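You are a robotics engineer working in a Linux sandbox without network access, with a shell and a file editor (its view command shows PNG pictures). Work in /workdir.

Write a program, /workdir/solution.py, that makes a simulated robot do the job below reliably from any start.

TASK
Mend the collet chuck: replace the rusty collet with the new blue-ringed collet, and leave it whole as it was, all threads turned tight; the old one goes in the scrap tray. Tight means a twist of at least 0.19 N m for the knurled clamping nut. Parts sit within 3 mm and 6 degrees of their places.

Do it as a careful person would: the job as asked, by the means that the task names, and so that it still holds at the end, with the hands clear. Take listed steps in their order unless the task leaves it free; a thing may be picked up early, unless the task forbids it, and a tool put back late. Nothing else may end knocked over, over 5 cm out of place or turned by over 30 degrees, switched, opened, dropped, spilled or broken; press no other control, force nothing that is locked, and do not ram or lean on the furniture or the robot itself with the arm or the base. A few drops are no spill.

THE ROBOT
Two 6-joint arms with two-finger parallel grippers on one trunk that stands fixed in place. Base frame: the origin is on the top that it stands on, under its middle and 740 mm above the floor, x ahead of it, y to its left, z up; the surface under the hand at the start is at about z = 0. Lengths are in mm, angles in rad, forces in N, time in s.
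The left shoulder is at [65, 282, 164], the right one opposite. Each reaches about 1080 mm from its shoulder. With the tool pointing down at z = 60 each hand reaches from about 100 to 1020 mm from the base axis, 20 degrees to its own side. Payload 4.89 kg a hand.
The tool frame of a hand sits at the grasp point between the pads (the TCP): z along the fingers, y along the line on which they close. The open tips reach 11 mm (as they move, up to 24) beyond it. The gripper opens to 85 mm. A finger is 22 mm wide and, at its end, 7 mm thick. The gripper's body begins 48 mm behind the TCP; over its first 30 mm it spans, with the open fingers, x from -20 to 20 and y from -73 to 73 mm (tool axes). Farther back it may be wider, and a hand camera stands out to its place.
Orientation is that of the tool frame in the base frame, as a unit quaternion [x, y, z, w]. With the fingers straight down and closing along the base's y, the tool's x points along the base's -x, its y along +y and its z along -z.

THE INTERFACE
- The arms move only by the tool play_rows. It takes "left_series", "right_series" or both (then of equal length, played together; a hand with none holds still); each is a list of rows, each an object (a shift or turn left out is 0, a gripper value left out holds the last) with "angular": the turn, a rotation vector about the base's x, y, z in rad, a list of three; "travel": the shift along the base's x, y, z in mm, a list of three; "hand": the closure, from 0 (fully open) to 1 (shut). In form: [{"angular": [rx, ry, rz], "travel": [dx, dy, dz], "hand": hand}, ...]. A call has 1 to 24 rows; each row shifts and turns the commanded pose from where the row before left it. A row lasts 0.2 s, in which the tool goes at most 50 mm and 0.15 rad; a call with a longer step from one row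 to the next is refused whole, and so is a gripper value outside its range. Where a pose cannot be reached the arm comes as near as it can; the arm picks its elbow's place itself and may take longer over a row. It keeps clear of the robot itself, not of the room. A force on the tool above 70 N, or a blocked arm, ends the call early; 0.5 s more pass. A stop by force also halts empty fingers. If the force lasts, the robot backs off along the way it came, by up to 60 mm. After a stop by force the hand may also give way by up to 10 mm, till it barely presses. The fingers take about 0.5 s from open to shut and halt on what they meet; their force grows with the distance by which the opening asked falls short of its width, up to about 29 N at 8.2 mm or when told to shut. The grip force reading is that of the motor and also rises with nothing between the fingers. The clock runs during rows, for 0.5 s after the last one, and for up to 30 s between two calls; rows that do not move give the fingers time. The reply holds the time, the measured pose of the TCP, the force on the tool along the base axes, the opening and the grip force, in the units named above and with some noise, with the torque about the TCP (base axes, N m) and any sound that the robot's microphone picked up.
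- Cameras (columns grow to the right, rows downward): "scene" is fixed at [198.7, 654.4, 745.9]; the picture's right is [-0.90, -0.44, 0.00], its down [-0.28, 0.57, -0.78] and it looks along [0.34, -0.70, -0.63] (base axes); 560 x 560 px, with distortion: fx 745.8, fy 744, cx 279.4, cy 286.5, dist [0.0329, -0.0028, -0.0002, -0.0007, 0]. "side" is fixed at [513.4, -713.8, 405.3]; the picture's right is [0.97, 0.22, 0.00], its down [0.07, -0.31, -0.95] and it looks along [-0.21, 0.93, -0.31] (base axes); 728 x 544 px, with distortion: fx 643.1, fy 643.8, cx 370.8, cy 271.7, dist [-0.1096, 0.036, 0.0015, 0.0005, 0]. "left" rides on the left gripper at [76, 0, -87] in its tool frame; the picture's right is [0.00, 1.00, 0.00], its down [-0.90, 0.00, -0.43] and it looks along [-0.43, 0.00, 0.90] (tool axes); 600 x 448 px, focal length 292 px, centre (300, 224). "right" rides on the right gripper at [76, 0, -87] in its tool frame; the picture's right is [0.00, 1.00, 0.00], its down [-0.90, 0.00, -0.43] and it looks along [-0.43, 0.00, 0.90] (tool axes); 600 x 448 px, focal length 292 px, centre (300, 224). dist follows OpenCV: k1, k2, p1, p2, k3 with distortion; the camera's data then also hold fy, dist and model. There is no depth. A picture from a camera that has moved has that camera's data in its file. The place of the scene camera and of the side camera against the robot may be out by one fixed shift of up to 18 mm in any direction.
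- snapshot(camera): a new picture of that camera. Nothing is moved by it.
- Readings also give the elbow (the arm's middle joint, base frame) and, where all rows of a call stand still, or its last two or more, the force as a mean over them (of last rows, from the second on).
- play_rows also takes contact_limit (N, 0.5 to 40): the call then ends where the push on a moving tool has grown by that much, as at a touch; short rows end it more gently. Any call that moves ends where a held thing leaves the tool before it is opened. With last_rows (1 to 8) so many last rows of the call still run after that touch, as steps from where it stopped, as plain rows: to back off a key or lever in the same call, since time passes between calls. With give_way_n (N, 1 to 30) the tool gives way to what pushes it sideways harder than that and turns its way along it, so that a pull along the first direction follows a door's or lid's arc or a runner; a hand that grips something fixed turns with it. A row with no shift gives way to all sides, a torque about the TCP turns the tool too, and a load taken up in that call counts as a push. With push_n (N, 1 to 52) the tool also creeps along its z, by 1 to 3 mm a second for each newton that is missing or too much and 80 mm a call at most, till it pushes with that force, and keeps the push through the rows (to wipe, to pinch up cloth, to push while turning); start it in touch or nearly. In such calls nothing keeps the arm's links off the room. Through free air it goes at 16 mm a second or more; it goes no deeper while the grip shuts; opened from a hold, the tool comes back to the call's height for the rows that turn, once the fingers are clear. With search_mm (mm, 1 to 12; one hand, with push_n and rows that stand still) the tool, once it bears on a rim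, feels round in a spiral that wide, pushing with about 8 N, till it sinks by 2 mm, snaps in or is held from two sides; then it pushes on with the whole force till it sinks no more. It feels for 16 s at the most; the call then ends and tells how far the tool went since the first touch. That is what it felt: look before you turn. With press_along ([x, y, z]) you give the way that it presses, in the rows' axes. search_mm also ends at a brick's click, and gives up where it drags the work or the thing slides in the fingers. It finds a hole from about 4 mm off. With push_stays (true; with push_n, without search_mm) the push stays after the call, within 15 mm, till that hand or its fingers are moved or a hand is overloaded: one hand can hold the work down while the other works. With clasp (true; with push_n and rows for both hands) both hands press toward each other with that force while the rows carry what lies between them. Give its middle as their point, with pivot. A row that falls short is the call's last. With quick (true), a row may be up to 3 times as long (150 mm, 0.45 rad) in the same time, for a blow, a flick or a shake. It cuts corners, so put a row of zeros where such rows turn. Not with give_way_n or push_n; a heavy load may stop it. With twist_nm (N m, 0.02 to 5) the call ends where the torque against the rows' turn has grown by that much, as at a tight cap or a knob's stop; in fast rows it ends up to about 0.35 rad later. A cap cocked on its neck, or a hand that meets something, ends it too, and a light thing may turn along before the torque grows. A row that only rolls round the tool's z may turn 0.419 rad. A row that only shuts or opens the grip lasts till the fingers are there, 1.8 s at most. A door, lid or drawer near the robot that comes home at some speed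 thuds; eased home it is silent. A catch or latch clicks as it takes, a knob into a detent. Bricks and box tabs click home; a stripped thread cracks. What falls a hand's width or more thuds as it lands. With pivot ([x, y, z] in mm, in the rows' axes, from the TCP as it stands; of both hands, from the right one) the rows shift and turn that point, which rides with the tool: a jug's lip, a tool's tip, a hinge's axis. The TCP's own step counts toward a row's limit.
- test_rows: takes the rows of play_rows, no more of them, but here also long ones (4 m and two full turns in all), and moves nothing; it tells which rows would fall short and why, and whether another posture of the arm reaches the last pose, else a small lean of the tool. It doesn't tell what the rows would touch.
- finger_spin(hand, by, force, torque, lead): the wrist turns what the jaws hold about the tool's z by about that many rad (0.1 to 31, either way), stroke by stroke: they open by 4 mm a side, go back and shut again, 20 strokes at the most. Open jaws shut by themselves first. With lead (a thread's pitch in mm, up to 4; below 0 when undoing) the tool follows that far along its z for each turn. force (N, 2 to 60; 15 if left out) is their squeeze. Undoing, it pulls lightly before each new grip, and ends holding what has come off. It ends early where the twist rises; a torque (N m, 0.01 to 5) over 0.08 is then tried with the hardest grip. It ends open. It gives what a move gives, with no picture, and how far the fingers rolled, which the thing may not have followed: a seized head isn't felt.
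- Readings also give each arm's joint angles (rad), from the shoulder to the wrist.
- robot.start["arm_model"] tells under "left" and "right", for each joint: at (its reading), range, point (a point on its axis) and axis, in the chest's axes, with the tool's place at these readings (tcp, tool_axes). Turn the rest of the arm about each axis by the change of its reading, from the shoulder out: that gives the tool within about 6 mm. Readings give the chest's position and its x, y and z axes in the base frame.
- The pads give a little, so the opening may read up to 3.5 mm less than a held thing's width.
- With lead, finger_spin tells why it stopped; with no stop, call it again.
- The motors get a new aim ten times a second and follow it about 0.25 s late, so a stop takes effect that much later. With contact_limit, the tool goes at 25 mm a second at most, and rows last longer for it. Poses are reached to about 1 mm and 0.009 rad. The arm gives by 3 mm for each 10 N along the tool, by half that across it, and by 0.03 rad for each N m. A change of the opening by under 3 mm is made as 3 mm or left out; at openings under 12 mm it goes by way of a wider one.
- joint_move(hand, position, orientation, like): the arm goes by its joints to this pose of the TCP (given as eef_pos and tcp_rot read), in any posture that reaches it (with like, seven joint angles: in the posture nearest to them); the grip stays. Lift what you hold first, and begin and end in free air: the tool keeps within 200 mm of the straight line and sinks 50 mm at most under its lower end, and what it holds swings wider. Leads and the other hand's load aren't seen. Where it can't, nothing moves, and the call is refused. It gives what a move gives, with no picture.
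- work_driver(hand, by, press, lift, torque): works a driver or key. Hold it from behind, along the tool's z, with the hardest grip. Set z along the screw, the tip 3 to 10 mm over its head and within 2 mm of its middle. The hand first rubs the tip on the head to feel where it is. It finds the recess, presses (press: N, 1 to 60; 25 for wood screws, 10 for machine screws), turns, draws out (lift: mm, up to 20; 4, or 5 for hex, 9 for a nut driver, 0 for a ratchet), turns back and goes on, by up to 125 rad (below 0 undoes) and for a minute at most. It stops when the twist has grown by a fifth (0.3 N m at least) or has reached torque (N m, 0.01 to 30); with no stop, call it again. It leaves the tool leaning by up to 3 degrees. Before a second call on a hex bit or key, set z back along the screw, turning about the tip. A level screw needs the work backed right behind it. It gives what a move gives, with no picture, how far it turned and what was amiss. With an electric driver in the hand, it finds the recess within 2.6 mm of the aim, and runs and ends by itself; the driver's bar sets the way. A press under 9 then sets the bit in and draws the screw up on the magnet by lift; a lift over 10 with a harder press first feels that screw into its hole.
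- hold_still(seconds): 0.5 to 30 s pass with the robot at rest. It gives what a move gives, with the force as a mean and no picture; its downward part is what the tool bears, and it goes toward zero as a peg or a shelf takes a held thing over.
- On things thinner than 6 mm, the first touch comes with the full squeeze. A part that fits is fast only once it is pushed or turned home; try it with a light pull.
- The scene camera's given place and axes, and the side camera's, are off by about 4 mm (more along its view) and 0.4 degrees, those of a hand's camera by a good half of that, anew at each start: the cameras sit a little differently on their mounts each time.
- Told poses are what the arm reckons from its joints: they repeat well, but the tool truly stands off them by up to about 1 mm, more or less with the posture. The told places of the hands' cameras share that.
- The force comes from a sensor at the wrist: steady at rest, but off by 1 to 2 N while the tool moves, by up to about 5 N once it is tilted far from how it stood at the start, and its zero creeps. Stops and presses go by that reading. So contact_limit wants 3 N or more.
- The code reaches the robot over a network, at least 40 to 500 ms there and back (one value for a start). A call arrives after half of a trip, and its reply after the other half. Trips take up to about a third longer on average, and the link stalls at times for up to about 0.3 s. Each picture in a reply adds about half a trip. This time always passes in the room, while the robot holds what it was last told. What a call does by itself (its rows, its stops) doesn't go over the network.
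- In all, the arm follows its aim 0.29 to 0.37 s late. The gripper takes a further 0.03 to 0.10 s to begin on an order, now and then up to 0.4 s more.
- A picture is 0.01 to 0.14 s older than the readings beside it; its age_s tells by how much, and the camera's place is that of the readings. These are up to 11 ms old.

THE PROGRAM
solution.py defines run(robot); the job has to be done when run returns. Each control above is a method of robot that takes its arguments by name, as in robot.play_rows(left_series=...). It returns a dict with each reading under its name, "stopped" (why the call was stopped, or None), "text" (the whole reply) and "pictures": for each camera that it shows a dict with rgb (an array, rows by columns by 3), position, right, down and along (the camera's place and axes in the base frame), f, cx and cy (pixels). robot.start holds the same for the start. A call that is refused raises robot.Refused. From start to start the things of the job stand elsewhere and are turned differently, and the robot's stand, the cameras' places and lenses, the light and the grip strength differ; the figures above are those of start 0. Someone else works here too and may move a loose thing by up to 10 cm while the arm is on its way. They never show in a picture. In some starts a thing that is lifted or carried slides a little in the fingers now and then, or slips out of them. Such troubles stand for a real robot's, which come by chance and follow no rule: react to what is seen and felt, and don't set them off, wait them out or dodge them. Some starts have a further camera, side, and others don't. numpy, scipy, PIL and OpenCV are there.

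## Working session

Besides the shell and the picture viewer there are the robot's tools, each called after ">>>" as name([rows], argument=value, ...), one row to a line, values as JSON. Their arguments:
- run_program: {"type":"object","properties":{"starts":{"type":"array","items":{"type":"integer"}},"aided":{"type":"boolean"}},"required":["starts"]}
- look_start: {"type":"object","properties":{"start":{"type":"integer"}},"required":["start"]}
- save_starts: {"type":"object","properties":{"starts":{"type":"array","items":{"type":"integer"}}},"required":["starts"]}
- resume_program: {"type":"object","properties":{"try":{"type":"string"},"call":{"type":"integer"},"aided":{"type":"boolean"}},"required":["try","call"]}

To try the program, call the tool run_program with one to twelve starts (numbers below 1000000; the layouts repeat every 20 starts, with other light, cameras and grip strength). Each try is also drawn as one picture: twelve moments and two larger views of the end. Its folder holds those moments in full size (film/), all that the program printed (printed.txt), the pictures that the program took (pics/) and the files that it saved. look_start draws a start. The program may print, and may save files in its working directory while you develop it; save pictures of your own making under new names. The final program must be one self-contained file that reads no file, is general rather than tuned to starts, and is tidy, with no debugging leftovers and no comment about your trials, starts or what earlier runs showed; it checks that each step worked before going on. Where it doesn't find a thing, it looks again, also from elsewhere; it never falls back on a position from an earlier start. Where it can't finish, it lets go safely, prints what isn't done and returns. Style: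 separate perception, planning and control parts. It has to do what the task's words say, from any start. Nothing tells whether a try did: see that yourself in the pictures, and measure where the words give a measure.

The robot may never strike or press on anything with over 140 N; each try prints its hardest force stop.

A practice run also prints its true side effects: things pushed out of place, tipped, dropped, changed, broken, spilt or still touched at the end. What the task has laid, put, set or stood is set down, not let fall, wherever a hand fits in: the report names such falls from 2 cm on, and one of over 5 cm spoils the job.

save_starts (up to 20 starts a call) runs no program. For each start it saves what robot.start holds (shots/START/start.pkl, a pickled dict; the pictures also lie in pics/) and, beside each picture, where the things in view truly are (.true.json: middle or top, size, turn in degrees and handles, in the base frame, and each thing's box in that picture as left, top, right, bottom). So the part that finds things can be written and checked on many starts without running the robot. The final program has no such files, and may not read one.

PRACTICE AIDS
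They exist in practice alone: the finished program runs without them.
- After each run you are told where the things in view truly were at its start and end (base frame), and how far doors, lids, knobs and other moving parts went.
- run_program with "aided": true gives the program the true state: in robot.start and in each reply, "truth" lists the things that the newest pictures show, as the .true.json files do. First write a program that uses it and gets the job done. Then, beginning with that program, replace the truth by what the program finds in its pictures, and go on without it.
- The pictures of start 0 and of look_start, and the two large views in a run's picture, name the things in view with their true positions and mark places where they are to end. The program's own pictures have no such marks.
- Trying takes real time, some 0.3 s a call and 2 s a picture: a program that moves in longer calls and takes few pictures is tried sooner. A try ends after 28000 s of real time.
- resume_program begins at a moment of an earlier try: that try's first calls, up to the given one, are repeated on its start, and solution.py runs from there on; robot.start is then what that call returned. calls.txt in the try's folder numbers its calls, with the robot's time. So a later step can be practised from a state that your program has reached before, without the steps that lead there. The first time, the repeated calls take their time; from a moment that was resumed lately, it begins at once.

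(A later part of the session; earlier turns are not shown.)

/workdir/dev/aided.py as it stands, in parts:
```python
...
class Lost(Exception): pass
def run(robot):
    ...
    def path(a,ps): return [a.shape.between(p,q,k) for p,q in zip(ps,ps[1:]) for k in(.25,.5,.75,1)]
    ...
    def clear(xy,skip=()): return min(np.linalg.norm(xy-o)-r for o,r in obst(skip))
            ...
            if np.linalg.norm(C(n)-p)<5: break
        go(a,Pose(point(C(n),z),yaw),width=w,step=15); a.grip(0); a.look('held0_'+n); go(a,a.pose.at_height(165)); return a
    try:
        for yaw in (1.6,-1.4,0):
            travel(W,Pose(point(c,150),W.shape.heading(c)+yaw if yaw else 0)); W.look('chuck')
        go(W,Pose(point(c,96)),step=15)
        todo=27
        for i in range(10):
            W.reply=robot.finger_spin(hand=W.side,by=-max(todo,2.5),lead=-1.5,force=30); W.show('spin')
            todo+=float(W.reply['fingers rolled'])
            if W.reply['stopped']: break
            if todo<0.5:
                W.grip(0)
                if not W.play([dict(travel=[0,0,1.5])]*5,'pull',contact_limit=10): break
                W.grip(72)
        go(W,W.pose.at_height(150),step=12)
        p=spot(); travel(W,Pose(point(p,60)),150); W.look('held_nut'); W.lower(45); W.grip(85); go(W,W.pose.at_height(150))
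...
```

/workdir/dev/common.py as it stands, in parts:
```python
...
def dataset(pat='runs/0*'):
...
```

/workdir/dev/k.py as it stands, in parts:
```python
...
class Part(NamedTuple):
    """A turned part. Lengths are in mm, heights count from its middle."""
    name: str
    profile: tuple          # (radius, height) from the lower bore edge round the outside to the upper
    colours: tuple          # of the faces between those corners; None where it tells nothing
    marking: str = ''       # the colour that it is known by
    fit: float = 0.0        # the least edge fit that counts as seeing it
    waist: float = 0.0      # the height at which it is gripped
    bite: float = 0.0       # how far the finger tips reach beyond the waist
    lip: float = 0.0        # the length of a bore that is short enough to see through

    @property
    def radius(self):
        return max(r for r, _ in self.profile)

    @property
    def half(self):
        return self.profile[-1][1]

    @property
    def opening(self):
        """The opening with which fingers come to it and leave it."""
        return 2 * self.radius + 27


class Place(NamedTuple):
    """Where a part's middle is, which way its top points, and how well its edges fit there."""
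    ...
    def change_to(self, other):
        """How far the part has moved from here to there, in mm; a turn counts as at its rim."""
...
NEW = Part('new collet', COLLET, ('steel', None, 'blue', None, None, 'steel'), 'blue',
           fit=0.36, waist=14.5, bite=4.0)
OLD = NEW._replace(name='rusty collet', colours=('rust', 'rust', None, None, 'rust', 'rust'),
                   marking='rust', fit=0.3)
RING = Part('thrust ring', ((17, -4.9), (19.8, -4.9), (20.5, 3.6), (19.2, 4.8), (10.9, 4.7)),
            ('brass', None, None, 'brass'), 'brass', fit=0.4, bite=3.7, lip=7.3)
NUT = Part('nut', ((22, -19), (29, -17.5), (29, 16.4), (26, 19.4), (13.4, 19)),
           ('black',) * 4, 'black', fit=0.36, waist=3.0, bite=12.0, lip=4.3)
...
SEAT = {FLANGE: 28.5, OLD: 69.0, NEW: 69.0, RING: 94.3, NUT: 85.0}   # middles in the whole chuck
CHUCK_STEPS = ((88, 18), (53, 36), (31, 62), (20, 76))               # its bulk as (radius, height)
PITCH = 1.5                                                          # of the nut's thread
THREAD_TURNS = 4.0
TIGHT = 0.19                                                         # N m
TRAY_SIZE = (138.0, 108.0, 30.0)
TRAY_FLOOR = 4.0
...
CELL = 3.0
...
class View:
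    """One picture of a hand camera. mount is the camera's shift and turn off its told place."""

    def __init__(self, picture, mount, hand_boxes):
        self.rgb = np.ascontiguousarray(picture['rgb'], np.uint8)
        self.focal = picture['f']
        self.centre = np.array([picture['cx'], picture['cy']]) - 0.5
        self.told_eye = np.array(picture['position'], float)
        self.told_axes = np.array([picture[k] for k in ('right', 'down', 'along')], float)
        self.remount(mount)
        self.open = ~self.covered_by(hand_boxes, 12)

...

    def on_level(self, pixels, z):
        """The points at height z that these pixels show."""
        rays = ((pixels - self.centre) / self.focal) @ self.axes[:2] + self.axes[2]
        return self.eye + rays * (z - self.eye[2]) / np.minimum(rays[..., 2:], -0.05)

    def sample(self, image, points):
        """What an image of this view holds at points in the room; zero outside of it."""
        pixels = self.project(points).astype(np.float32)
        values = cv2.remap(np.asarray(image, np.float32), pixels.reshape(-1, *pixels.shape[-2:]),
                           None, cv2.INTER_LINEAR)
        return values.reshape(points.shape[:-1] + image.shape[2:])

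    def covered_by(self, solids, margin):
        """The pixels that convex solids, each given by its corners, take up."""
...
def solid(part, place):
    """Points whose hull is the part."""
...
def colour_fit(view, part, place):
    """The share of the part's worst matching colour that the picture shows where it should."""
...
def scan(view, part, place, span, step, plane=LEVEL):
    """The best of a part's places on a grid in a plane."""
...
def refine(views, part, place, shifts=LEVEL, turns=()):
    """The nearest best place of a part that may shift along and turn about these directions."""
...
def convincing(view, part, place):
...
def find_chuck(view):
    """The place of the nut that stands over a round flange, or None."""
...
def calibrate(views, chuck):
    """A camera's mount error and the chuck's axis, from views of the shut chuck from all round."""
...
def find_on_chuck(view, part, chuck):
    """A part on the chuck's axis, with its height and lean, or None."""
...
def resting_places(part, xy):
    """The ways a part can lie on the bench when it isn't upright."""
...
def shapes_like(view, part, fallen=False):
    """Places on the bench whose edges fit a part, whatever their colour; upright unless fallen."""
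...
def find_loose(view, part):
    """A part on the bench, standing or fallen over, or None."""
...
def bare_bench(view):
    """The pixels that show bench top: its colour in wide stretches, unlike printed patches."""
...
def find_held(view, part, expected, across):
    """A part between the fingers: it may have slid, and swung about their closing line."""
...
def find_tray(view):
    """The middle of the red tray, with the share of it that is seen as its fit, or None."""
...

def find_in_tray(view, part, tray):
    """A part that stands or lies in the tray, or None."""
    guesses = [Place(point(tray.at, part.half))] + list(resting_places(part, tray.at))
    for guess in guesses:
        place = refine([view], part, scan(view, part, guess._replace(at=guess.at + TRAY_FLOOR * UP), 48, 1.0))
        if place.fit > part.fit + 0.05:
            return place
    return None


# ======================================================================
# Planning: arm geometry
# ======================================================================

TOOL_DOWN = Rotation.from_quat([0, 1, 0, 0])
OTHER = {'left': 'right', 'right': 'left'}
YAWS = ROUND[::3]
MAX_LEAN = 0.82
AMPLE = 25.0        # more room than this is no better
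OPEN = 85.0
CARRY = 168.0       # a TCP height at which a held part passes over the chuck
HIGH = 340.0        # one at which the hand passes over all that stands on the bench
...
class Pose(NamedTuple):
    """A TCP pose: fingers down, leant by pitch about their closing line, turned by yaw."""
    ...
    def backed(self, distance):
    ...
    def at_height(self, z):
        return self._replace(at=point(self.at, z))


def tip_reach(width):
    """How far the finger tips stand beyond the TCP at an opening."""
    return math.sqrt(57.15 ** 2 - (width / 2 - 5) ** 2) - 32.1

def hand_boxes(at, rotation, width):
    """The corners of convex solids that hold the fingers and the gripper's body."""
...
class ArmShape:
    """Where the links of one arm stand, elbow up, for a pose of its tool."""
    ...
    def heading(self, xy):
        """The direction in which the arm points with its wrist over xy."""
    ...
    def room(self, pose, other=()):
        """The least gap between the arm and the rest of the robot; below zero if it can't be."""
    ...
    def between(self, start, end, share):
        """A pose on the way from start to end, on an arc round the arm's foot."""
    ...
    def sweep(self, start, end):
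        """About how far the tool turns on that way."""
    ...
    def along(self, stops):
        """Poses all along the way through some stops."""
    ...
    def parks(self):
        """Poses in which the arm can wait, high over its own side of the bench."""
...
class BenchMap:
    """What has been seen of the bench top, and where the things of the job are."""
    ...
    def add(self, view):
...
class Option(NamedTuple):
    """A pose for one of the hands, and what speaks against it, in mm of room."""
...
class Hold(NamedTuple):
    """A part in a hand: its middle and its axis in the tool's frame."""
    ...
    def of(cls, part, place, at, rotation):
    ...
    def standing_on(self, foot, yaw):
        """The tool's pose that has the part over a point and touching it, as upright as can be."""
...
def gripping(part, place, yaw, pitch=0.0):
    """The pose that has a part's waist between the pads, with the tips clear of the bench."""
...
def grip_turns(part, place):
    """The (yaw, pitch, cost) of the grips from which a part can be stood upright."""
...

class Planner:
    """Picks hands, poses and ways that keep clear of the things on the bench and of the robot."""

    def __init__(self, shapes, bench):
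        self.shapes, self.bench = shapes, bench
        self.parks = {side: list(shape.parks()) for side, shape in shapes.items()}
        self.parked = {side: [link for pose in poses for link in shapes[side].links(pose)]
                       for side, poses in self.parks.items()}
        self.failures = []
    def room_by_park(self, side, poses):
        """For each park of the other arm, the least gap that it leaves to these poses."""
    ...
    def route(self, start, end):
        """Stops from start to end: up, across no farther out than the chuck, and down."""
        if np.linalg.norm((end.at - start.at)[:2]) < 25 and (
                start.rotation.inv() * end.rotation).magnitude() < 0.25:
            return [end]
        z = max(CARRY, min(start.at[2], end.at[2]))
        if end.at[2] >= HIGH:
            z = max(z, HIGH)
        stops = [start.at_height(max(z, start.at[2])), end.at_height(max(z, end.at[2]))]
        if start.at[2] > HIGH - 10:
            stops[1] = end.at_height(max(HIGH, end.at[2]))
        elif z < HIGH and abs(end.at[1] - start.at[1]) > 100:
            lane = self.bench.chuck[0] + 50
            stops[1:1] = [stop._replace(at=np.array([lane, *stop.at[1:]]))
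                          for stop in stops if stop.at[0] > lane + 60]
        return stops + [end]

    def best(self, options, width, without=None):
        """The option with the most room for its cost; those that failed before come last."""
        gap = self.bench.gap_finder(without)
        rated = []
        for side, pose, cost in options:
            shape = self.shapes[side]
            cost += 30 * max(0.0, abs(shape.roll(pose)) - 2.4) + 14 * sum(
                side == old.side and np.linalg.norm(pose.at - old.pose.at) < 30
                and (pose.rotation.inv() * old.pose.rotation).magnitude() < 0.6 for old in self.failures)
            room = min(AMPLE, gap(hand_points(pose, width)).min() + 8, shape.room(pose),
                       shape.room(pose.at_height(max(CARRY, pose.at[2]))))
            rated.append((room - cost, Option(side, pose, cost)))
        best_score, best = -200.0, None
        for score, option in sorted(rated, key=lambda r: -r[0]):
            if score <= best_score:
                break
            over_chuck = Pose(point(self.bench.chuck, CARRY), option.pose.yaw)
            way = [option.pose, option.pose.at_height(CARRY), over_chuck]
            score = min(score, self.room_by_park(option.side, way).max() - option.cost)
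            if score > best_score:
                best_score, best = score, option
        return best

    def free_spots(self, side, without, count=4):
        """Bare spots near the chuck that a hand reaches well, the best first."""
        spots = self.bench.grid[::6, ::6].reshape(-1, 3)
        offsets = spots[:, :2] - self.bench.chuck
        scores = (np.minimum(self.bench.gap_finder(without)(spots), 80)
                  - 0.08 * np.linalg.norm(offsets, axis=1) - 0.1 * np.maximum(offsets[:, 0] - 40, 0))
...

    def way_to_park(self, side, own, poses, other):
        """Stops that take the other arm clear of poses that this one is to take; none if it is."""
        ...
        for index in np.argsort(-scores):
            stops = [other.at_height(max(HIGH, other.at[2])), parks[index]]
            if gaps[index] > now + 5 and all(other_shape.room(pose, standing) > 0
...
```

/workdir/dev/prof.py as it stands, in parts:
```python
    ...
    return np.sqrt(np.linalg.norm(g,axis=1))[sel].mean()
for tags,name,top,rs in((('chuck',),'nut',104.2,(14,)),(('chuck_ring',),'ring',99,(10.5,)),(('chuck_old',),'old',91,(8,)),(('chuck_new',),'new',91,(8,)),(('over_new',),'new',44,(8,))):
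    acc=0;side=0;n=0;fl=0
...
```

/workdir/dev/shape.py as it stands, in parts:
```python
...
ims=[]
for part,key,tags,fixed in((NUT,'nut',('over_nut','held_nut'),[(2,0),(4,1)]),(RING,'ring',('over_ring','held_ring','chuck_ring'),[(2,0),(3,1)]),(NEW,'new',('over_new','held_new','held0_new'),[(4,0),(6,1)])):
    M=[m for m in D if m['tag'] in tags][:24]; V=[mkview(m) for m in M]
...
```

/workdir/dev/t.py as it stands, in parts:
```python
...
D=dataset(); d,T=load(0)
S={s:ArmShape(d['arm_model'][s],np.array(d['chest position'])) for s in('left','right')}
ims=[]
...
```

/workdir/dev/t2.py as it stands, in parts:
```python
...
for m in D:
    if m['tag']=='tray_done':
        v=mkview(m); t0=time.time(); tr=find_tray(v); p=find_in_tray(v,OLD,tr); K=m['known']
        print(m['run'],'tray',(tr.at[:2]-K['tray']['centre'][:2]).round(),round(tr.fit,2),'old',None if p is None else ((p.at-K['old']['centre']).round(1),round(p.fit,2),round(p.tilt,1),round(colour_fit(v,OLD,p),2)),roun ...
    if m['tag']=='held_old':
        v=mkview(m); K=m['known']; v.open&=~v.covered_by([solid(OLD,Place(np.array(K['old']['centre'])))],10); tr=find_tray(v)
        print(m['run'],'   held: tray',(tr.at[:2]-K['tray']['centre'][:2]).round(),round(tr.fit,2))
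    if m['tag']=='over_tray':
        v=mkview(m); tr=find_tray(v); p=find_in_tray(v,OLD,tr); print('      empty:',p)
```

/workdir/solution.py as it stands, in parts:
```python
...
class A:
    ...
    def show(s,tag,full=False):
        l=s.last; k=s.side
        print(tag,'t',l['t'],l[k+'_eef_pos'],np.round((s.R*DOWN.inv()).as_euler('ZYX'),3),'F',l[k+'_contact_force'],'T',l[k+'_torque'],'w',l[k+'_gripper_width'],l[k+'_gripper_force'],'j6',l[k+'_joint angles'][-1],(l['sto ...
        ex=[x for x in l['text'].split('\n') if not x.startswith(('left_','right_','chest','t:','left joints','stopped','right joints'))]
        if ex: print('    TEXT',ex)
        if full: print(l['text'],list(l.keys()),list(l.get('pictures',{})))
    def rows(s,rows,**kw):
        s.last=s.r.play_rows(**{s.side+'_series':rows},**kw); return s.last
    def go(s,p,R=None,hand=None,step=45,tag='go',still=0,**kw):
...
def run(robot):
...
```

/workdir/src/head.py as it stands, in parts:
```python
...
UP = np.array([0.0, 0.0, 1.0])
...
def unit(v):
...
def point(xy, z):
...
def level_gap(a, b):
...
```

View /workdir/dev/a.jpg

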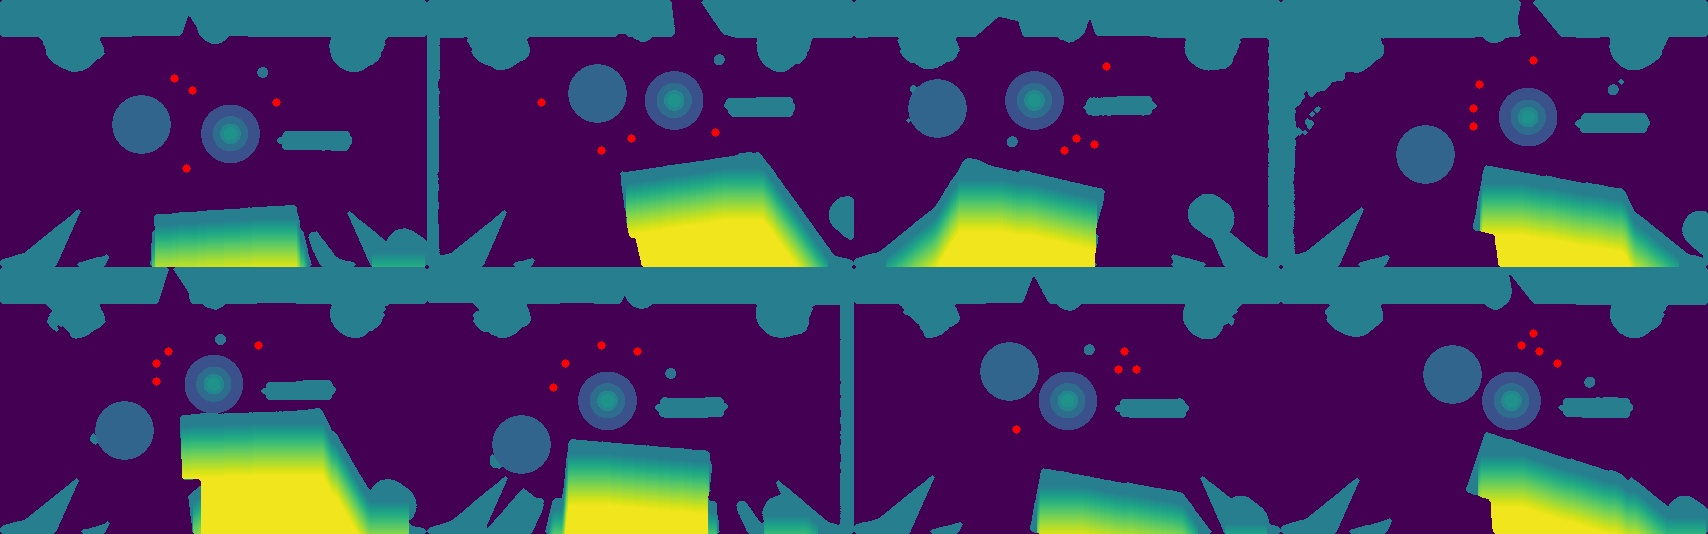

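```bash
cd /workdir && python3 - <<'E'
import sys; sys.path.insert(0,'dev')
from common import *
import subprocess
F=[m['file'].replace('/workdir/','') for m in dataset() if m['run']=='008_start4' and m['tag'] in('chuck_ring','held_ring','chuck_old','over_tray','held_old','tray_done')]
subprocess.run(['python3','dev/m.py','dev/a.jpg','3','0.7']+F[:6])
E
cut -c1-200 runs/008_start4/log.txt | sed -n 22,60p
```

```text
  LOOK chuck {'new': ([98.0, 235.0, 22.0], 0), 'ring': ([220.0, 100.0, 94.0], 0), 'nut': ([220.0, 100.0, 85.0], 0), 'old': ([220.0, 100.0, 69.0], 0), 'tray': ([204.0, -133.0, 15.0], 0)}
l mv 53.9 [219.6, 100.2, 96.0] 0.0 F [-0.6, 0.1, 0.1] w 85.1 ['head pan, tilt: [0.171, 1.127]']
l spin 119.9 [220.4, 99.7, 100.0] 1.92 F [-0.4, -0.6, -0.1] w 72.4 ['head pan, tilt: [0.171, 1.127]', 'fingers rolled: -14.486', 'strokes: 6']
l spin 194.7 [219.9, 101.2, 103.6] 1.92 F [-0.5, -0.3, 0.5] w 72.4 ['head pan, tilt: [0.171, 1.127]', 'fingers rolled: -15.708', 'strokes: 6']
l spin 258.2 [220.0, 100.5, 105.7] 1.91 F [-0.4, -0.6, 0.6] w 72.8 ['head pan, tilt: [0.171, 1.127]', 'fingers rolled: -12.566', 'strokes: 5']
l spin 320.8 [220.7, 100.4, 108.3] 1.91 F [-0.9, -0.5, 0.2] w 72.4 ['head pan, tilt: [0.171, 1.127]', 'fingers rolled: -12.566', 'strokes: 5']
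l spin 383.6 [220.8, 100.6, 110.5] 1.91 F [-0.9, -0.5, -0.4] w 72.8 ['head pan, tilt: [0.171, 1.127]', 'fingers rolled: -12.566', 'strokes: 5']
l mv 385.8 [220.6, 100.6, 150.2] 1.91 F [-0.7, -0.7, -0.3] w 72.8 ['head pan, tilt: [0.171, 1.127]']
park 25 27.061327968953705
r mv 388.9 [254.9, -141.4, 339.9] 0.55 F [-0.1, 0.1, 0.0] w 85.1 ['head pan, tilt: [0.171, 1.127]']
l mv 390.4 [220.7, 100.6, 150.1] 1.91 F [-0.5, -0.4, -0.4] w 72.8 ['head pan, tilt: [0.171, 1.127]']
l mv 396.0 [319.7, -20.6, 150.1] 0.0 F [-0.6, -0.7, 0.0] w 72.8 ['head pan, tilt: [0.171, 1.127]']
l mv 398.1 [320.0, -19.8, 60.4] -0.0 F [-0.6, -0.5, -0.2] w 72.8 ['head pan, tilt: [0.171, 1.127]']
  LOOK held_nut {'new': ([98.0, 235.0, 22.0], 0), 'ring': ([220.0, 100.0, 94.0], 0), 'nut': ([220.0, 100.0, 91.0], 0), 'old': ([220.0, 100.0, 69.0], 0), 'tray': ([204.0, -133.0, 15.0], 0)}
l lower 404.6 [320.2, -20.2, 15.9] -0.0 F [-0.8, -1.0, 1.0] w 72.8 ['head pan, tilt: [0.171, 1.127]', 'stopped in row 23 (left hand): the force on the tool changed by as much as was asked; the command
l grip 405.9 [319.8, -19.2, 16.0] -0.0 F [-0.9, -0.5, 0.8] w 85.1 ['head pan, tilt: [0.171, 1.127]']
l mv 408.5 [320.0, -20.0, 150.1] -0.0 F [-0.6, -0.8, -0.2] w 85.1 ['head pan, tilt: [0.171, 1.127]']
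l mv 410.1 [320.0, -19.9, 150.0] -0.0 F [-0.6, -0.7, -0.1] w 85.1 ['head pan, tilt: [0.171, 1.127]']
l mv 412.8 [219.9, 99.8, 145.2] -0.0 F [-0.4, -0.9, -0.2] w 85.1 ['head pan, tilt: [0.171, 1.127]']
l mv 414.4 [219.9, 99.9, 145.1] 0.01 F [-0.6, -0.7, -0.1] w 85.1 ['head pan, tilt: [0.171, 1.127]']
  LOOK chuck_ring {'new': ([98.0, 235.0, 22.0], 0), 'ring': ([220.0, 100.0, 94.0], 0), 'nut': ([220.0, 100.0, 91.0], 0), 'old': ([220.0, 100.0, 69.0], 0), 'tray': ([204.0, -133.0, 15.0], 0)}
l mv 417.1 [220.2, 100.1, 112.2] -0.0 F [-0.1, -0.1, 0.3] w 60.4 ['head pan, tilt: [0.171, 1.127]']
l grip 419.1 [220.1, 100.1, 112.2] -0.0 F [-0.1, -0.3, 0.3] w 58.0 ['head pan, tilt: [0.171, 1.127]']
l mv 420.8 [220.4, 100.7, 140.0] -0.0 F [-0.4, -0.6, -3.3] w 58.0 ['head pan, tilt: [0.171, 1.127]']
l mv 423.6 [319.9, -20.2, 139.6] 0.01 F [-0.3, -0.5, -3.2] w 58.0 ['head pan, tilt: [0.171, 1.127]']
l mv 425.8 [319.8, -20.3, 45.2] -0.0 F [-0.8, -1.0, -2.7] w 58.0 ['head pan, tilt: [0.171, 1.127]']
  LOOK held_ring {'new': ([98.0, 235.0, 22.0], 0), 'ring': ([220.0, 100.0, 94.0], 0), 'nut': ([320.0, -20.0, 24.0], 0), 'old': ([220.0, 100.0, 69.0], 0), 'tray': ([204.0, -133.0, 15.0], 0)}
l lower 428.2 [319.7, -20.0, 40.6] -0.0 F [-0.4, -0.8, -2.8] w 58.0 ['head pan, tilt: [0.171, 1.127]', 'stopped in row 5 (left hand): the force on the tool changed by as much as was asked; the command
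l grip 429.9 [319.8, -20.0, 40.6] -0.0 F [-0.6, -0.8, 0.4] w 60.4 ['head pan, tilt: [0.171, 1.127]']
l mv 432.1 [319.1, -19.8, 140.0] -0.0 F [-0.4, -0.7, -0.2] w 60.4 ['head pan, tilt: [0.171, 1.127]']
l mv 433.6 [319.2, -19.8, 139.9] -0.0 F [-0.6, -0.6, 0.0] w 60.4 ['head pan, tilt: [0.171, 1.127]']
l mv 436.4 [220.5, 99.8, 139.9] -0.0 F [-0.2, -1.0, 0.0] w 60.4 ['head pan, tilt: [0.171, 1.127]']
l mv 437.9 [220.6, 99.8, 139.9] -0.0 F [-0.3, -0.4, -0.1] w 60.4 ['head pan, tilt: [0.171, 1.127]']
  LOOK chuck_old {'new': ([98.0, 235.0, 22.0], 0), 'ring': ([220.0, 100.0, 94.0], 0), 'nut': ([320.0, -20.0, 19.0], 0), 'old': ([220.0, 100.0, 69.0], 0), 'tray': ([204.0, -133.0, 15.0], 0)}
l mv 440.9 [219.8, 99.7, 103.5] -0.0 F [-0.9, -0.3, 0.5] w 55.7 ['head pan, tilt: [0.171, 1.127]']
l grip 442.9 [219.9, 99.8, 103.7] 0.0 F [-0.5, -0.3, 0.1] w 40.9 ['head pan, tilt: [0.171, 1.127]']
l mv 445.6 [219.2, 100.2, 159.4] 0.0 F [-0.5, -1.0, -0.7] w 40.9 ['head pan, tilt: [0.171, 1.127]']
park 25 53.96755269670621
r mv 448.3 [338.7, -225.0, 339.9] 0.21 F [-0.5, 0.1, 0.0] w 85.1 ['head pan, tilt: [0.171, 1.127]']
```

View /workdir/dev/a.jpg

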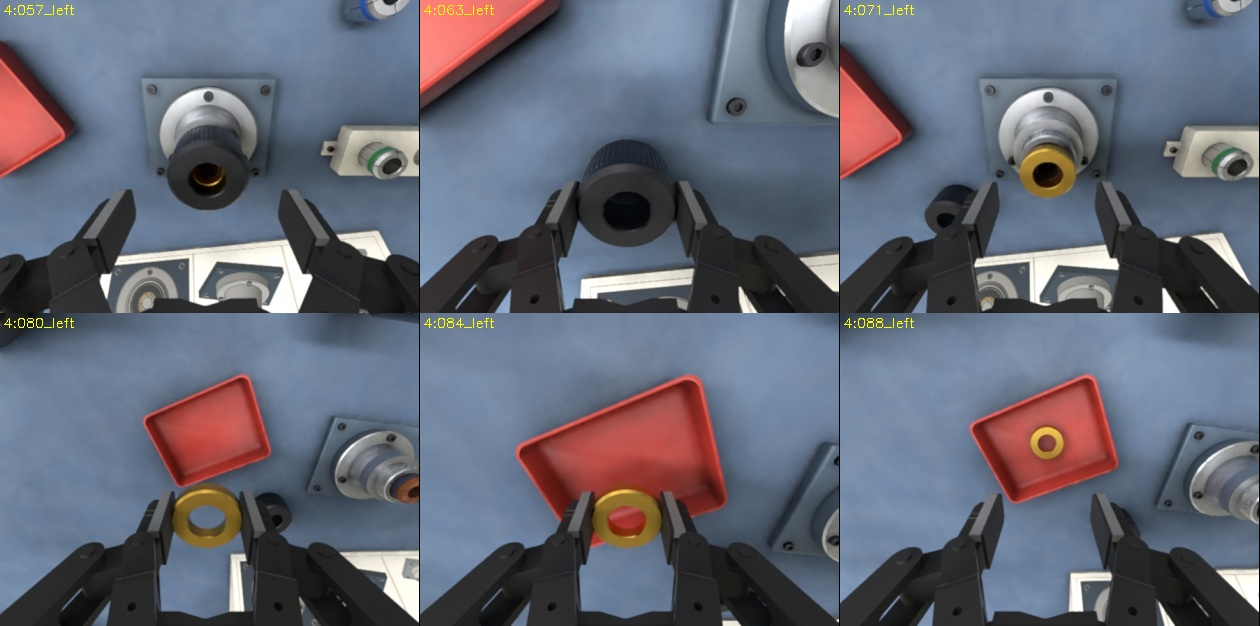

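```bash
cd /workdir && python3 - <<'E'
f=open('src/find.py').read()
a=f.index('def find_in_tray')
f=f[:a]+'''def find_in_tray(view, part, tray):
    """A part that stands or lies in the tray, or None."""
    for guess in [Place(point(tray.at, part.half)), *resting_places(part, tray.at)]:
        guess = guess._replace(at=guess.at + TRAY_FLOOR * UP)
        place = refine([view], part, scan(view, part, guess, 48, 1.0))
        if convincing(view, part, place):
            return place
    return None


def is_bare(view, spot, radius):
    """Whether nothing is seen to stand on the bench round a spot."""
    x, y = np.mgrid[-radius:radius:CELL, -radius:radius:CELL]
    disc = spot + np.stack([x, y, 0 * x], -1)[np.hypot(x, y) < radius]
    return view.sample(view.open & ~bare_bench(view), disc).mean() < 0.06


'''
open('src/find.py','w').write(f)
s=open('src/see.py').read()
a=s.index('    def on_level'); b=s.index('    def sample')
s=s[:a]+s[b:]
s=s.replace("def __init__(self, picture, mount, hand_boxes):","def __init__(self, picture, mount, in_the_way):").replace("self.covered_by(hand_boxes, 12)","self.covered_by(in_the_way, 12)")
open('src/see.py','w').write(s)

p=open('src/plan.py').read()
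p=p.replace('''            rated.append((room - cost, Option(side, pose, cost)))
''','''            if room > -AMPLE:
                rated.append((room - cost, Option(side, pose, cost)))
''')
p=p.replace('''    def free_spots(''','''    def lookouts(self):
        """High poses from which the hand cameras see the bench, the most telling first."""
        for x, y, yaw, pitch in ((400, 210, 0, 0.62), (350, 130, 0, 0.1), (330, 380, 0, 0.3),
                                 (330, 240, -1.2, 0), (330, 240, 1.2, 0), (520, 200, 0, 0.3)):
            for side, shape in self.shapes.items():
                yield Option(side, Pose(np.array([x, shape.sign * y, HIGH]), shape.sign * yaw, pitch))

    def spinner(self):
        """The hand that has the most room to turn all the way round over the chuck."""
        poses = [Pose(point(self.bench.chuck, SEAT[NUT]), yaw) for yaw in YAWS]
        return max(self.shapes, key=lambda side: min(
            np.median([self.shapes[side].room(pose) for pose in poses]),
            self.room_by_park(side, poses).max()))

    def free_spots(''')
open('src/plan.py','w').write(p)
E
cat > src/ctl.py <<'E'
# ======================================================================
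# Control: one arm
# ======================================================================

ROW_MM = 30.0
ROW_RAD = 0.135
ROWS_PER_CALL = 24
STANDOFF = 55.0     # how far short of a grip the hand stops to look


class Trouble(Exception):
    """Something has not worked."""


class Slip(Trouble):
    """The held part has left the fingers."""


class Arm:
    """One arm with its gripper and its hand camera."""

    def __init__(self, robot, side):
        self.robot, self.side, self.reply = robot, side, robot.start
        self.shape = ArmShape(robot.start['arm_model'][side], np.array(robot.start['chest position']))
        self.mount = np.zeros(6)
        self.chuck = None       # the chuck's axis as this arm reckons it
        self.hold = None

    def read(self, name):
        return np.array(self.reply[f'{self.side}_{name}'], float)

    @property
    def at(self):
        return self.read('eef_pos')

    @property
    def rotation(self):
        return Rotation.from_quat(self.read('tcp_rot'))

    @property
    def pose(self):
        yaw, pitch, _ = (self.rotation * TOOL_DOWN.inv()).as_euler('ZYX')
        return Pose(self.at, yaw, pitch)

    @property
    def width(self):
        return float(self.read('gripper_width'))

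    @property
    def held_place(self):
        return self.hold.place(self.at, self.rotation)

    def call(self, control, **arguments):
        """Runs one of the robot's controls; gives the reason for which it stopped, if it did."""
        try:
            self.reply = getattr(self.robot, control)(**arguments)
        except self.robot.Refused as refusal:
            raise Trouble(f'{control} was refused: {refusal}') from refusal
        stopped = self.reply['stopped'] or ''
        if self.hold and ('left the tool' in stopped or self.width < self.hold.part.radius):
            self.hold = None
            raise Slip('it slipped out of the fingers')
        return stopped

    def play(self, rows, **limits):
        for first in range(0, len(rows), ROWS_PER_CALL):
            series = {f'{self.side}_series': rows[first:first + ROWS_PER_CALL]}
            stopped = self.call('play_rows', **series, **limits)
            if stopped:
                return stopped
        return ''

    def move(self, goal, width=None, step=ROW_MM):
        """Eases the tool through free air to a pose."""
        start, at, rotation = self.pose, self.at, self.rotation
        count = math.ceil(1.5 * max(np.linalg.norm(goal.at - at) / step,
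                                    self.shape.sweep(start, goal) / ROW_RAD, 1))
        rows = []
        for share in np.arange(1, count + 1) / count:
            pose = self.shape.between(start, goal, share * share * (3 - 2 * share))
            rows.append({'travel': (pose.at - at).tolist(),
                         'angular': (pose.rotation * rotation.inv()).as_rotvec().tolist()})
            at, rotation = pose.at, pose.rotation
        if width is not None:
            rows[0]['hand'] = 1 - width / OPEN
        if self.play(rows + [{}]):
            raise Trouble(f'the {self.side} hand was stopped on its way')
        if np.linalg.norm(goal.at - self.at) > 4 or (goal.rotation.inv() * self.rotation).magnitude() > 0.06:
            raise Trouble(f'the {self.side} hand fell short of its pose')

    def feel_to(self, goal, limit, beyond=0.0):
        """Goes straight to a point, and slowly on downward, until a touch; tells if there was one."""
        early = 6.0 if beyond else 0.0
        rows = []
        for travel, step in ((goal + early * UP - self.at, 5.0), (-(early + beyond) * UP, 1.5)):
            count = math.ceil(np.linalg.norm(travel) / step)
            rows += [{'travel': (travel / count).tolist()} for _ in range(count)]
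        return bool(self.play(rows, contact_limit=limit))

    def grip(self, width):
        self.play([{'hand': 1 - width / OPEN}])

    def back_off(self):
        self.move(self.pose.backed(STANDOFF), step=15)

    def let_go(self):
        part, self.hold = self.hold.part, None
        self.grip(part.opening)
        self.back_off()

    def spin(self, by, **limits):
        """Turns the nut along its thread; gives the angle that was turned and the reason to stop."""
        stopped = self.call('finger_spin', hand=self.side, by=by, force=30,
                            lead=math.copysign(PITCH, by), **limits)
        return float(self.reply.get('fingers rolled', 0)), stopped

    def twist(self, limit):
        """Grips, twists clockwise up to a limit, and lets go; gives the torque that was borne."""
        unloaded = self.read('torque')[2]
        self.grip(0)
        borne = 0.0
        for _ in range(8):
            self.play([{'angular': [0, 0, -0.012]}, {}, {}])
            borne = max(borne, self.read('torque')[2] - unloaded)
            if borne > limit:
                break
        self.grip(OPEN)
        return borne

    def look(self):
        in_the_way = hand_boxes(self.at, self.rotation, self.width)
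        if self.hold:
            in_the_way.append(solid(self.hold.part, self.held_place))
        return View(self.robot.snapshot(camera=self.side)['pictures'][self.side], self.mount, in_the_way)

    def look_with_part(self):
        """Takes a picture, and notes from it how the part sits in the fingers."""
        view, part = self.look(), self.hold.part
        place = find_held(view, part, self.held_place, self.rotation.apply([0, 1, 0]))
        if place:
            self.hold = Hold.of(part, place, self.at, self.rotation)
        return view


# ======================================================================
# Control: the job
# ======================================================================

TRIES = 7
WHOLE_THREAD = 2 * math.pi * THREAD_TURNS


class Job:
    """The steps of the repair; each one looks whether it has worked."""

    def __init__(self, robot):
        self.arms = {side: Arm(robot, side) for side in OTHER}
        self.arm = self.arms['left']        # the one at work
        self.bench = BenchMap()
        self.planner = Planner({side: arm.shape for side, arm in self.arms.items()}, self.bench)
        self.screwed_on = WHOLE_THREAD      # how far the nut is on its thread, in rad

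    def steps(self):
        return [
            ('find the chuck, the scrap tray and the new collet', self.survey),
            ('take off the nut', lambda: self.bring(NUT, self.set_aside, self.is_aside)),
            ('take off the thrust ring', lambda: self.bring(RING, self.set_aside, self.is_aside)),
            ('put the rusty collet in the tray', lambda: self.bring(OLD, self.scrap, self.is_scrapped)),
            ('put in the new collet', lambda: self.bring(NEW, self.fit, self.is_seated)),
            ('put on the thrust ring', lambda: self.bring(RING, self.fit, self.is_seated)),
            ('put on the nut and tighten it', lambda: self.bring(NUT, self.screw_on, self.is_tight)),
        ]

    # Going about

    def go(self, option, width=None):
        """Takes a hand to a pose, after taking the other arm out of its way."""
        if option is None:
            raise Trouble('no hand has room to get there')
        self.arm, other = self.arms[option.side], self.arms[OTHER[option.side]]
        stops = self.planner.route(self.arm.pose, option.pose)
        way = self.arm.shape.along([self.arm.pose] + stops)
        try:
            for stop in self.planner.way_to_park(option.side, self.arm.pose, way, other.pose):
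                other.move(stop)
            for stop in stops:
                self.arm.move(stop, width)
        except Slip:
            raise
        except Trouble:
            self.planner.failures.append(option)
            raise

    def best(self, poses, width, part=None, sides=None):
        """The best hand and pose among (pose, cost); the hand at work, little turned, is favoured."""
        options = []
        for side, (pose, cost) in itertools.product(sides or self.arms, poses):
            arm = self.arms[side]
            turn = abs(arm.shape.roll(pose) - arm.shape.roll(arm.pose)) + abs(arm.shape.roll(pose))
            options.append(Option(side, pose, cost + 0.7 * turn + 2 * (arm is not self.arm)))
        return self.planner.best(options, width, part)

    def carry_over(self, foot):
        """Brings the held part, upright, with its lower end to a point; gives the view from there."""
        hold = self.arm.hold
        poses = [(hold.standing_on(foot, yaw), 0.0) for yaw in (self.arm.pose.yaw, *YAWS)]
        self.go(self.best(poses, hold.part.opening, hold.part, [self.arm.side]))
        return self.arm.look_with_part()

    # Finding things

    def survey(self):
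        for arm in self.arms.values():
            arm.move(arm.pose.at_height(max(HIGH, arm.at[2])), OPEN)
        views, nuts, trays = [], [], []
        for view in self.views_from(self.planner.lookouts()):
            views.append(view)
            nuts += filter(None, [find_chuck(view)])
            trays += filter(None, [find_tray(view)])
            if len(views) >= 4 and nuts and any(tray.fit > 0.6 for tray in trays):
                break
        if not nuts or not trays:
            raise Trouble('the scrap tray is not to be seen' if nuts else 'the chuck is not to be seen')
        self.bench.chuck = max(nuts, key=lambda nut: nut.fit).at[:2]
        self.bench.tray = max(trays, key=lambda tray: tray.fit)
        spinner = self.planner.spinner()
        for side in (OTHER[spinner], spinner):
            self.measure_chuck(self.arms[side])
        for part in (OLD, RING, NUT):
            self.bench.parts[part] = Place(point(self.bench.chuck, SEAT[part]))
        self.search(NEW, views)

    def views_from(self, options):
        """Pictures from those of these poses that can be reached; the bench is mapped from them."""
        for option in options:
            try:
                self.go(option, OPEN)
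            except Trouble:
                continue
            view = self.arm.look()
            self.bench.add(view)
            yield view

    def measure_chuck(self, arm):
        """Finds the chuck's axis, and with it how this arm's camera sits on its mount."""
        def overhead(roll, z):
            yaw = arm.shape.heading(self.bench.chuck) + roll
            return self.best([(Pose(point(self.bench.chuck, z), yaw + more), 20 * abs(more))
                              for more in (0, -0.3, 0.3, -0.6, 0.6)], OPEN, NUT, [arm.side])

        for roll in (2.0, 1.5):
            stands = ((0, 190), (roll, 135), (-roll, 135), (0, 122))
            views = list(self.views_from(overhead(*stand) for stand in stands))
            found = calibrate(views, self.bench.chuck)
            if found:
                arm.mount, arm.chuck = found
                self.bench.chuck = arm.chuck
                return
        raise Trouble(f'the {arm.side} camera does not make out the chuck')

    def sight(self, part):
        """Where a picture taken now shows a part, or None."""
        view, last, place = self.arm.look(), self.bench.parts.get(part), None
        if last and level_gap(last.at, self.bench.chuck) < 45:
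            place = find_on_chuck(view, part, self.arm.chuck)
        elif last and level_gap(last.at, self.bench.tray.at) < 90:
            tray = find_tray(view)
            if tray and tray.fit > 0.5:
                self.bench.tray = tray
                place = find_in_tray(view, part, tray)
        place = place or find_loose(view, part)
        if place:
            self.bench.parts[part] = place
        return place

    def search(self, part, views=()):
        """Looks for a part from all sides, and from close by at whatever might be it."""
        last, tried = self.bench.parts.get(part), []
        around = [self.best([(Pose(point(last.at, CARRY + 40), yaw), 0.0)], OPEN, part)
                  for yaw in (0.0, -1.6, 1.6) if last]
        for view in itertools.chain(views, self.views_from([*around, *self.planner.lookouts()])):
            guesses = shapes_like(view, part, fallen=bool(last))
            for guess in sorted(guesses, key=lambda g: -g.fit - colour_fit(view, part, g))[:2]:
                if any(level_gap(guess.at, other) < 25 for other in tried):
                    continue
                tried.append(guess.at)
                poses = [(Pose(point(guess.at, 2 * STANDOFF + 10), yaw), 0.0) for yaw in YAWS]
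                for close in self.views_from([self.best(poses, OPEN, part)]):
                    place = find_loose(close, part)
                    if place:
                        self.bench.parts[part] = place
                        return place
        raise LookupError(f'the {part.name} is not to be seen')

    def locate(self, part):
        return self.sight(part) or self.search(part)

    # Moving a part

    def bring(self, part, put, is_there):
        """Fetches a part and puts it somewhere, until it is seen to be there."""
        for _ in range(TRIES):
            try:
                self.fetch(part)
                put()
            except Trouble as trouble:
                print(f'The {part.name}: {trouble}.')
                self.recover(part, trouble)
            if not self.arm.hold and is_there(part, self.locate(part)):
                return
        raise Trouble(f'the {part.name} is not there after {TRIES} tries')

    def recover(self, part, trouble):
        """Gets the hand free and empty again."""
        with contextlib.suppress(Trouble):
            if isinstance(trouble, Slip):
                self.bench.parts[part] = Place(point(self.arm.at, part.half))
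            if not self.arm.hold:
                self.arm.grip(part.opening)
            if self.arm.at[2] < CARRY - 20:
                self.arm.back_off()
            if self.arm.hold:
                self.set_aside()

    def plan_grip(self, part, place):
        sides = None
        if part is NUT:
            sides = [self.planner.spinner()] if self.screwed_on else None
        elif part is OLD:
            over_tray = [(Pose(self.bench.tray.at + STANDOFF * UP, yaw), 0.0) for yaw in YAWS]
            option = self.best(over_tray, part.opening, part)
            sides = option and [option.side]
        grips = [(gripping(part, place, yaw, pitch), cost) for yaw, pitch, cost in grip_turns(part, place)]
        option = self.best(grips, part.opening, part, sides)
        if option is None:
            raise Trouble('no hand has room to grip it')
        return option

    def reach_for(self, part):
        """Brings open fingers round a part, following it if it is moved meanwhile."""
        place, planned_for = self.bench.parts[part], None
        for _ in range(2 * TRIES):
            if planned_for is None or planned_for.change_to(place) > 12:
                option, planned_for = self.plan_grip(part, place), place
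            turn = option.pose.yaw, option.pose.pitch
            self.go(option._replace(pose=gripping(part, place, *turn).backed(STANDOFF)), part.opening)
            before, place = place, self.locate(part)
            if before.change_to(place) > 4 or self.arm.side != option.side:
                continue
            pose = gripping(part, place, *turn)
            self.go(option._replace(pose=pose.backed(STANDOFF - 20)))
            if self.arm.feel_to(pose.at, 6) or np.linalg.norm(pose.at - self.arm.at) > 3:
                self.planner.failures.append(option)
                raise Trouble('the fingers did not get round it')
            before, place = place, self.sight(part) or place
            if before.change_to(place) < 4:
                return place
            self.arm.back_off()
        raise Trouble('it does not stay in its place')

    def fetch(self, part):
        """Ends with the part in the hand at work, lifted clear."""
        if self.arm.hold:
            return
        place = self.reach_for(part)
        arm = self.arm
        hold = Hold.of(part, place, arm.at, arm.rotation).centred()
        if part is NUT and not self.is_aside(part, place):
            self.unscrew()
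        else:
            arm.grip(0)
        if not -6 < arm.width - 2 * part.radius < 2.5:
            raise Trouble(f'the fingers closed to {arm.width:.0f} mm, which is not its width')
        arm.hold = hold
        arm.move(arm.pose.at_height(CARRY), step=15)

    def unscrew(self):
        """Turns the nut back until a light pull lifts it off."""
        self.screwed_on += 2.0 * (self.screwed_on > 0)
        for _ in range(3 * TRIES):
            if self.screwed_on > 0.5:
                turned, stopped = self.arm.spin(-float(np.clip(self.screwed_on, 2.5, 31)))
                self.screwed_on = 0.0 if 'come off' in stopped else self.screwed_on + turned
                continue
            start = self.arm.pose
            self.arm.grip(0)
            if not self.arm.play([{'travel': [0, 0, 1.5]}] * 5, contact_limit=10):
                self.screwed_on = 0.0
                return
            self.arm.grip(NUT.opening)
            self.arm.move(start)
            self.screwed_on = 2.5
        raise Trouble('it does not come off its thread')

    def stand_on(self, foot, leeway):
        """Lowers the held part until it rests on a point, and lets go of it there."""
        arm = self.arm
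        pose = arm.hold.standing_on(foot, arm.pose.yaw)
        arm.move(pose.at_height(arm.at[2]))
        touched = arm.feel_to(pose.at, 4, beyond=leeway + 3)
        if not touched or arm.at[2] - pose.at[2] > leeway:
            self.planner.failures.append(Option(arm.side, pose))
            raise Trouble('it met something above its place' if touched else 'it found nothing to rest on')
        self.bench.parts[arm.hold.part] = arm.held_place
        arm.let_go()

    def set_aside(self):
        part = self.arm.hold.part
        for spot in self.planner.free_spots(self.arm.side, part):
            if is_bare(self.carry_over(spot + 80 * UP), spot, part.radius + 20):
                return self.stand_on(spot, 10)
        raise Trouble('there is no bare spot for it')

    def scrap(self):
        for _ in range(TRIES):
            before = self.bench.tray
            tray = find_tray(self.carry_over(before.at + 60 * UP))
            self.bench.tray = tray or find_tray(self.carry_over(before.at + 250 * UP)) or before
            if tray and tray.fit > 0.5 and before.change_to(tray) < 8:
                return self.stand_on(tray.at, 10)
        raise Trouble('the scrap tray is not to be seen')

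    def fit(self):
        """Puts the held part on the chuck; one that is held askew is stood up for a new grip."""
        arm, part = self.arm, self.arm.hold.part
        if abs(arm.hold.swing) < 0.2:
            self.carry_over(point(arm.chuck, ENTRY[part] + 12))
        if abs(arm.hold.swing) > 0.12:
            return self.set_aside()
        rest = SEAT[part] - part.half + (PITCH * THREAD_TURNS if part is NUT else 0)
        self.stand_on(point(arm.chuck, rest), 4.5)

    def screw_on(self):
        """Puts the nut on its thread and turns it until it bears well over the twist asked for."""
        self.fit()
        place = self.locate(NUT)
        if self.is_aside(NUT, place):
            return
        arm = self.arms[self.planner.spinner()]
        start = Place(point(arm.chuck, SEAT[NUT] + PITCH * THREAD_TURNS))
        pose = gripping(NUT, start, arm.shape.heading(start.at))
        self.go(Option(arm.side, pose.backed(STANDOFF - 20)), OPEN)
        if arm.feel_to(pose.at, 6):
            raise Trouble('the fingers did not get round it')
        while self.screwed_on < 2 * WHOLE_THREAD:
            turned, stopped = arm.spin(31, torque=2.4 * TIGHT)
            self.screwed_on += max(turned, 1.0)
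            if stopped:
                arm.move(gripping(NUT, Place(point(arm.chuck, SEAT[NUT])), pose.yaw), OPEN)
                self.borne = arm.twist(1.7 * TIGHT)
                if self.borne > 1.3 * TIGHT:
                    break
        arm.back_off()

    # Checks

    def is_aside(self, part, place):
        return level_gap(place.at, self.bench.chuck) > part.radius

    def is_scrapped(self, part, place):
        return level_gap(place.at, self.bench.tray.at) < TRAY_SIZE[1] / 2 + part.radius / 2

    def is_seated(self, part, place):
        return (level_gap(place.at, self.arm.chuck) < 2.5 and abs(place.at[2] - SEAT[part]) < 2.5
                and place.tilt < 0.1)

    def is_tight(self, part, place):
        return (self.is_seated(part, place) and self.screwed_on > 0.8 * WHOLE_THREAD
                and self.borne > 1.3 * TIGHT)

    def stand_clear(self):
        """Sets down what is still held, and raises both hands."""
        with contextlib.suppress(Trouble):
            if self.arm.hold:
                self.set_aside()
        for arm in self.arms.values():
            with contextlib.suppress(Trouble):
                if arm.hold:
                    arm.feel_to(point(arm.at, 10), 4)
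                    arm.let_go()
                arm.move(arm.pose.at_height(max(HIGH, arm.at[2])), OPEN)


def run(robot):
    job = Job(robot)
    steps = job.steps()
    try:
        while steps:
            steps[0][1]()
            print(f'Done: {steps.pop(0)[0]}.')
        print(f'The nut bore a twist of {job.borne:.2f} N m.')
    except (Trouble, LookupError) as trouble:
        print(f'Stopped: {trouble}. Not done: {"; ".join(name for name, _ in steps)}.')
    job.stand_clear()
E
python3 - <<'E'
p=open('/workdir/src/plan.py').read()
p=p.replace('''    @property
    def swing(self):''','''    def centred(self):
        """The hold after the closing fingers have pushed the part to their middle."""
        return self._replace(at=self.at * [1, 0, 1], axis=unit(self.axis * [1, 0, 1]))

    @property
    def swing(self):''')
p=p.replace('''        return stops + [end]
''','''        return distinct(start, stops) + [end]
''')
p=p.replace('''class Planner:''','''def distinct(start, stops):
    """The stops of a way, less those that lead no farther than the one before."""
    return [stop for before, stop in zip([start] + stops, stops) if not before.is_near(stop, 3, 0.03)]


class Planner:''')
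p=p.replace('''        if np.linalg.norm((end.at - start.at)[:2]) < 25 and (
                start.rotation.inv() * end.rotation).magnitude() < 0.25:
            return [end]
''','''        if start.at_height(end.at[2]).is_near(end, 25, 0.25):
            return [end]
''')
p=p.replace("return distinct(start, stops) + [end]","return distinct(start, stops + [end])")
p=p.replace('''side == old.side and np.linalg.norm(pose.at - old.pose.at) < 30
                and (pose.rotation.inv() * old.pose.rotation).magnitude() < 0.6 for old in self.failures)''','''side == old.side and pose.at_height(old.pose.at[2]).is_near(old.pose, 40, 0.6)
                for old in self.failures)''')
p=p.replace("stops = [other.at_height(max(HIGH, other.at[2])), parks[index]]","stops = distinct(other, [other.at_height(max(HIGH, other.at[2])), parks[index]])")
open('/workdir/src/plan.py','w').write(p)
k=open('/workdir/src/kin.py').read()
k=k.replace('''        return self._replace(at=point(self.at, z))
''','''        return self._replace(at=point(self.at, z))

    def is_near(self, other, distance, angle):
        return (np.linalg.norm(other.at - self.at) < distance
                and (self.rotation.inv() * other.rotation).magnitude() < angle)
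''')
open('/workdir/src/kin.py','w').write(k)
s=open('/workdir/src/parts.py').read()
s=s.replace("CHUCK_STEPS =","ENTRY = {NEW: 77.0, RING: 91.0, NUT: 99.0}                           # the chuck's top before each\nCHUCK_STEPS =")
open('/workdir/src/parts.py','w').write(s)
c=open('/workdir/src/ctl.py').read()
c=c.replace("if np.linalg.norm(goal.at - self.at) > 4 or (goal.rotation.inv() * self.rotation).magnitude() > 0.06:","if not self.pose.is_near(goal, 4, 0.06):")
c=c.replace("in rad\n","in rad\n        self.borne = 0.0                    # the twist that it was last tried with\n")
open('/workdir/src/ctl.py','w').write(c)
h=open('/workdir/src/head.py').read()
h='''"""Mends the collet chuck: nut and thrust ring off, rusty collet to the tray, new one in, shut tight.

Things are found by fitting their outlines to the pictures of the hand cameras. Each part is
looked at again just before it is gripped, in the fingers, and after it has been put down.
"""
import contextlib
'''+h
open('/workdir/src/head.py','w').write(h)
E
cat > dev/debug.py <<'E'


# ---- dev only
import builtins, pickle, time, traceback
def log(*a):
    with open('log.txt','a') as f: builtins.print(*a,file=f)
def print(*a):
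    log('PRINT',*a); builtins.print(*a)
def fmt(p):
    if isinstance(p,Place): return f'{p.at.round(1).tolist()} tilt {p.tilt:.2f} fit {p.fit:.2f}'
    if isinstance(p,tuple): return str([np.round(x,4).tolist() for x in p])
    return str(p)
_N=[0]; META=[]
_call=Arm.call
def call(s,control,**kw):
    try: return _call(s,control,**kw)
    finally:
        _N[0]+=1; p=s.pose
        who=[f.name for f in traceback.extract_stack()[:-1] if f.name not in('play','<lambda>','bring','<genexpr>')][-3:]
        log(_N[0],s.side[0],'/'.join(who),s.reply['t'],p.at.tolist(),round(p.yaw,2),round(p.pitch,2),'F',s.read('contact_force').tolist(),'Tz',s.read('torque')[2],'w',s.width,s.reply.get('fingers rolled',''),(s.reply['stopped'] or '')[:75])
Arm.call=call
_look=Arm.look
def look(s):
    _N[0]+=1; log(_N[0],'  LOOK',s.side)
    META.append(dict(n=_N[0],side=s.side,at=s.at,quat=s.read('tcp_rot'),w=s.width,mount=s.mount,chuck=s.chuck,hold=s.hold and (s.hold.part.name,s.hold.at,s.hold.axis),who=[f.name for f in traceback.extract_stack()[:-1]][-4:]))
    pickle.dump(META,open('views.pkl','wb'))
    return _look(s)
Arm.look=look
def wrapf(name):
    f=globals()[name]
    def g(*a,**k):
        t=time.process_time(); r=f(*a,**k)
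        part=next((x for x in a if isinstance(x,Part)),None)
        ex=''
        if name=='find_held' and r: ex='d %s'%(r.at-a[2].at).round(1).tolist()
        if name=='find_on_chuck' and r: ex='d %s'%(r.at-point(a[2],SEAT[part])).round(1).tolist()
        if part and isinstance(r,Place): ex+=' col %.2f'%colour_fit(a[0],part,r)
        log('     ',name,part.name if part else '',[fmt(x)+' c%.2f'%colour_fit(a[0],part,x) for x in r] if isinstance(r,list) else fmt(r),ex,'(%.1fs)'%(time.process_time()-t)); return r
    globals()[name]=g
for _n in 'find_chuck calibrate find_on_chuck find_loose find_held find_tray find_in_tray is_bare'.split(): wrapf(_n)
E
cat > dev/build.sh <<'E'
#!/bin/bash
cd /workdir
cat src/{head,parts,see,find,kin,plan,ctl}.py > dev/k.py
cat dev/k.py "$@" > solution.py
python3 -c "import ast;ast.parse(open('solution.py').read())" && python3 -m pyflakes dev/k.py 2>/dev/null; wc -l dev/k.py
E
chmod +x dev/build.sh; dev/build.sh dev/debug.py
```

```text
1342 dev/k.py
```

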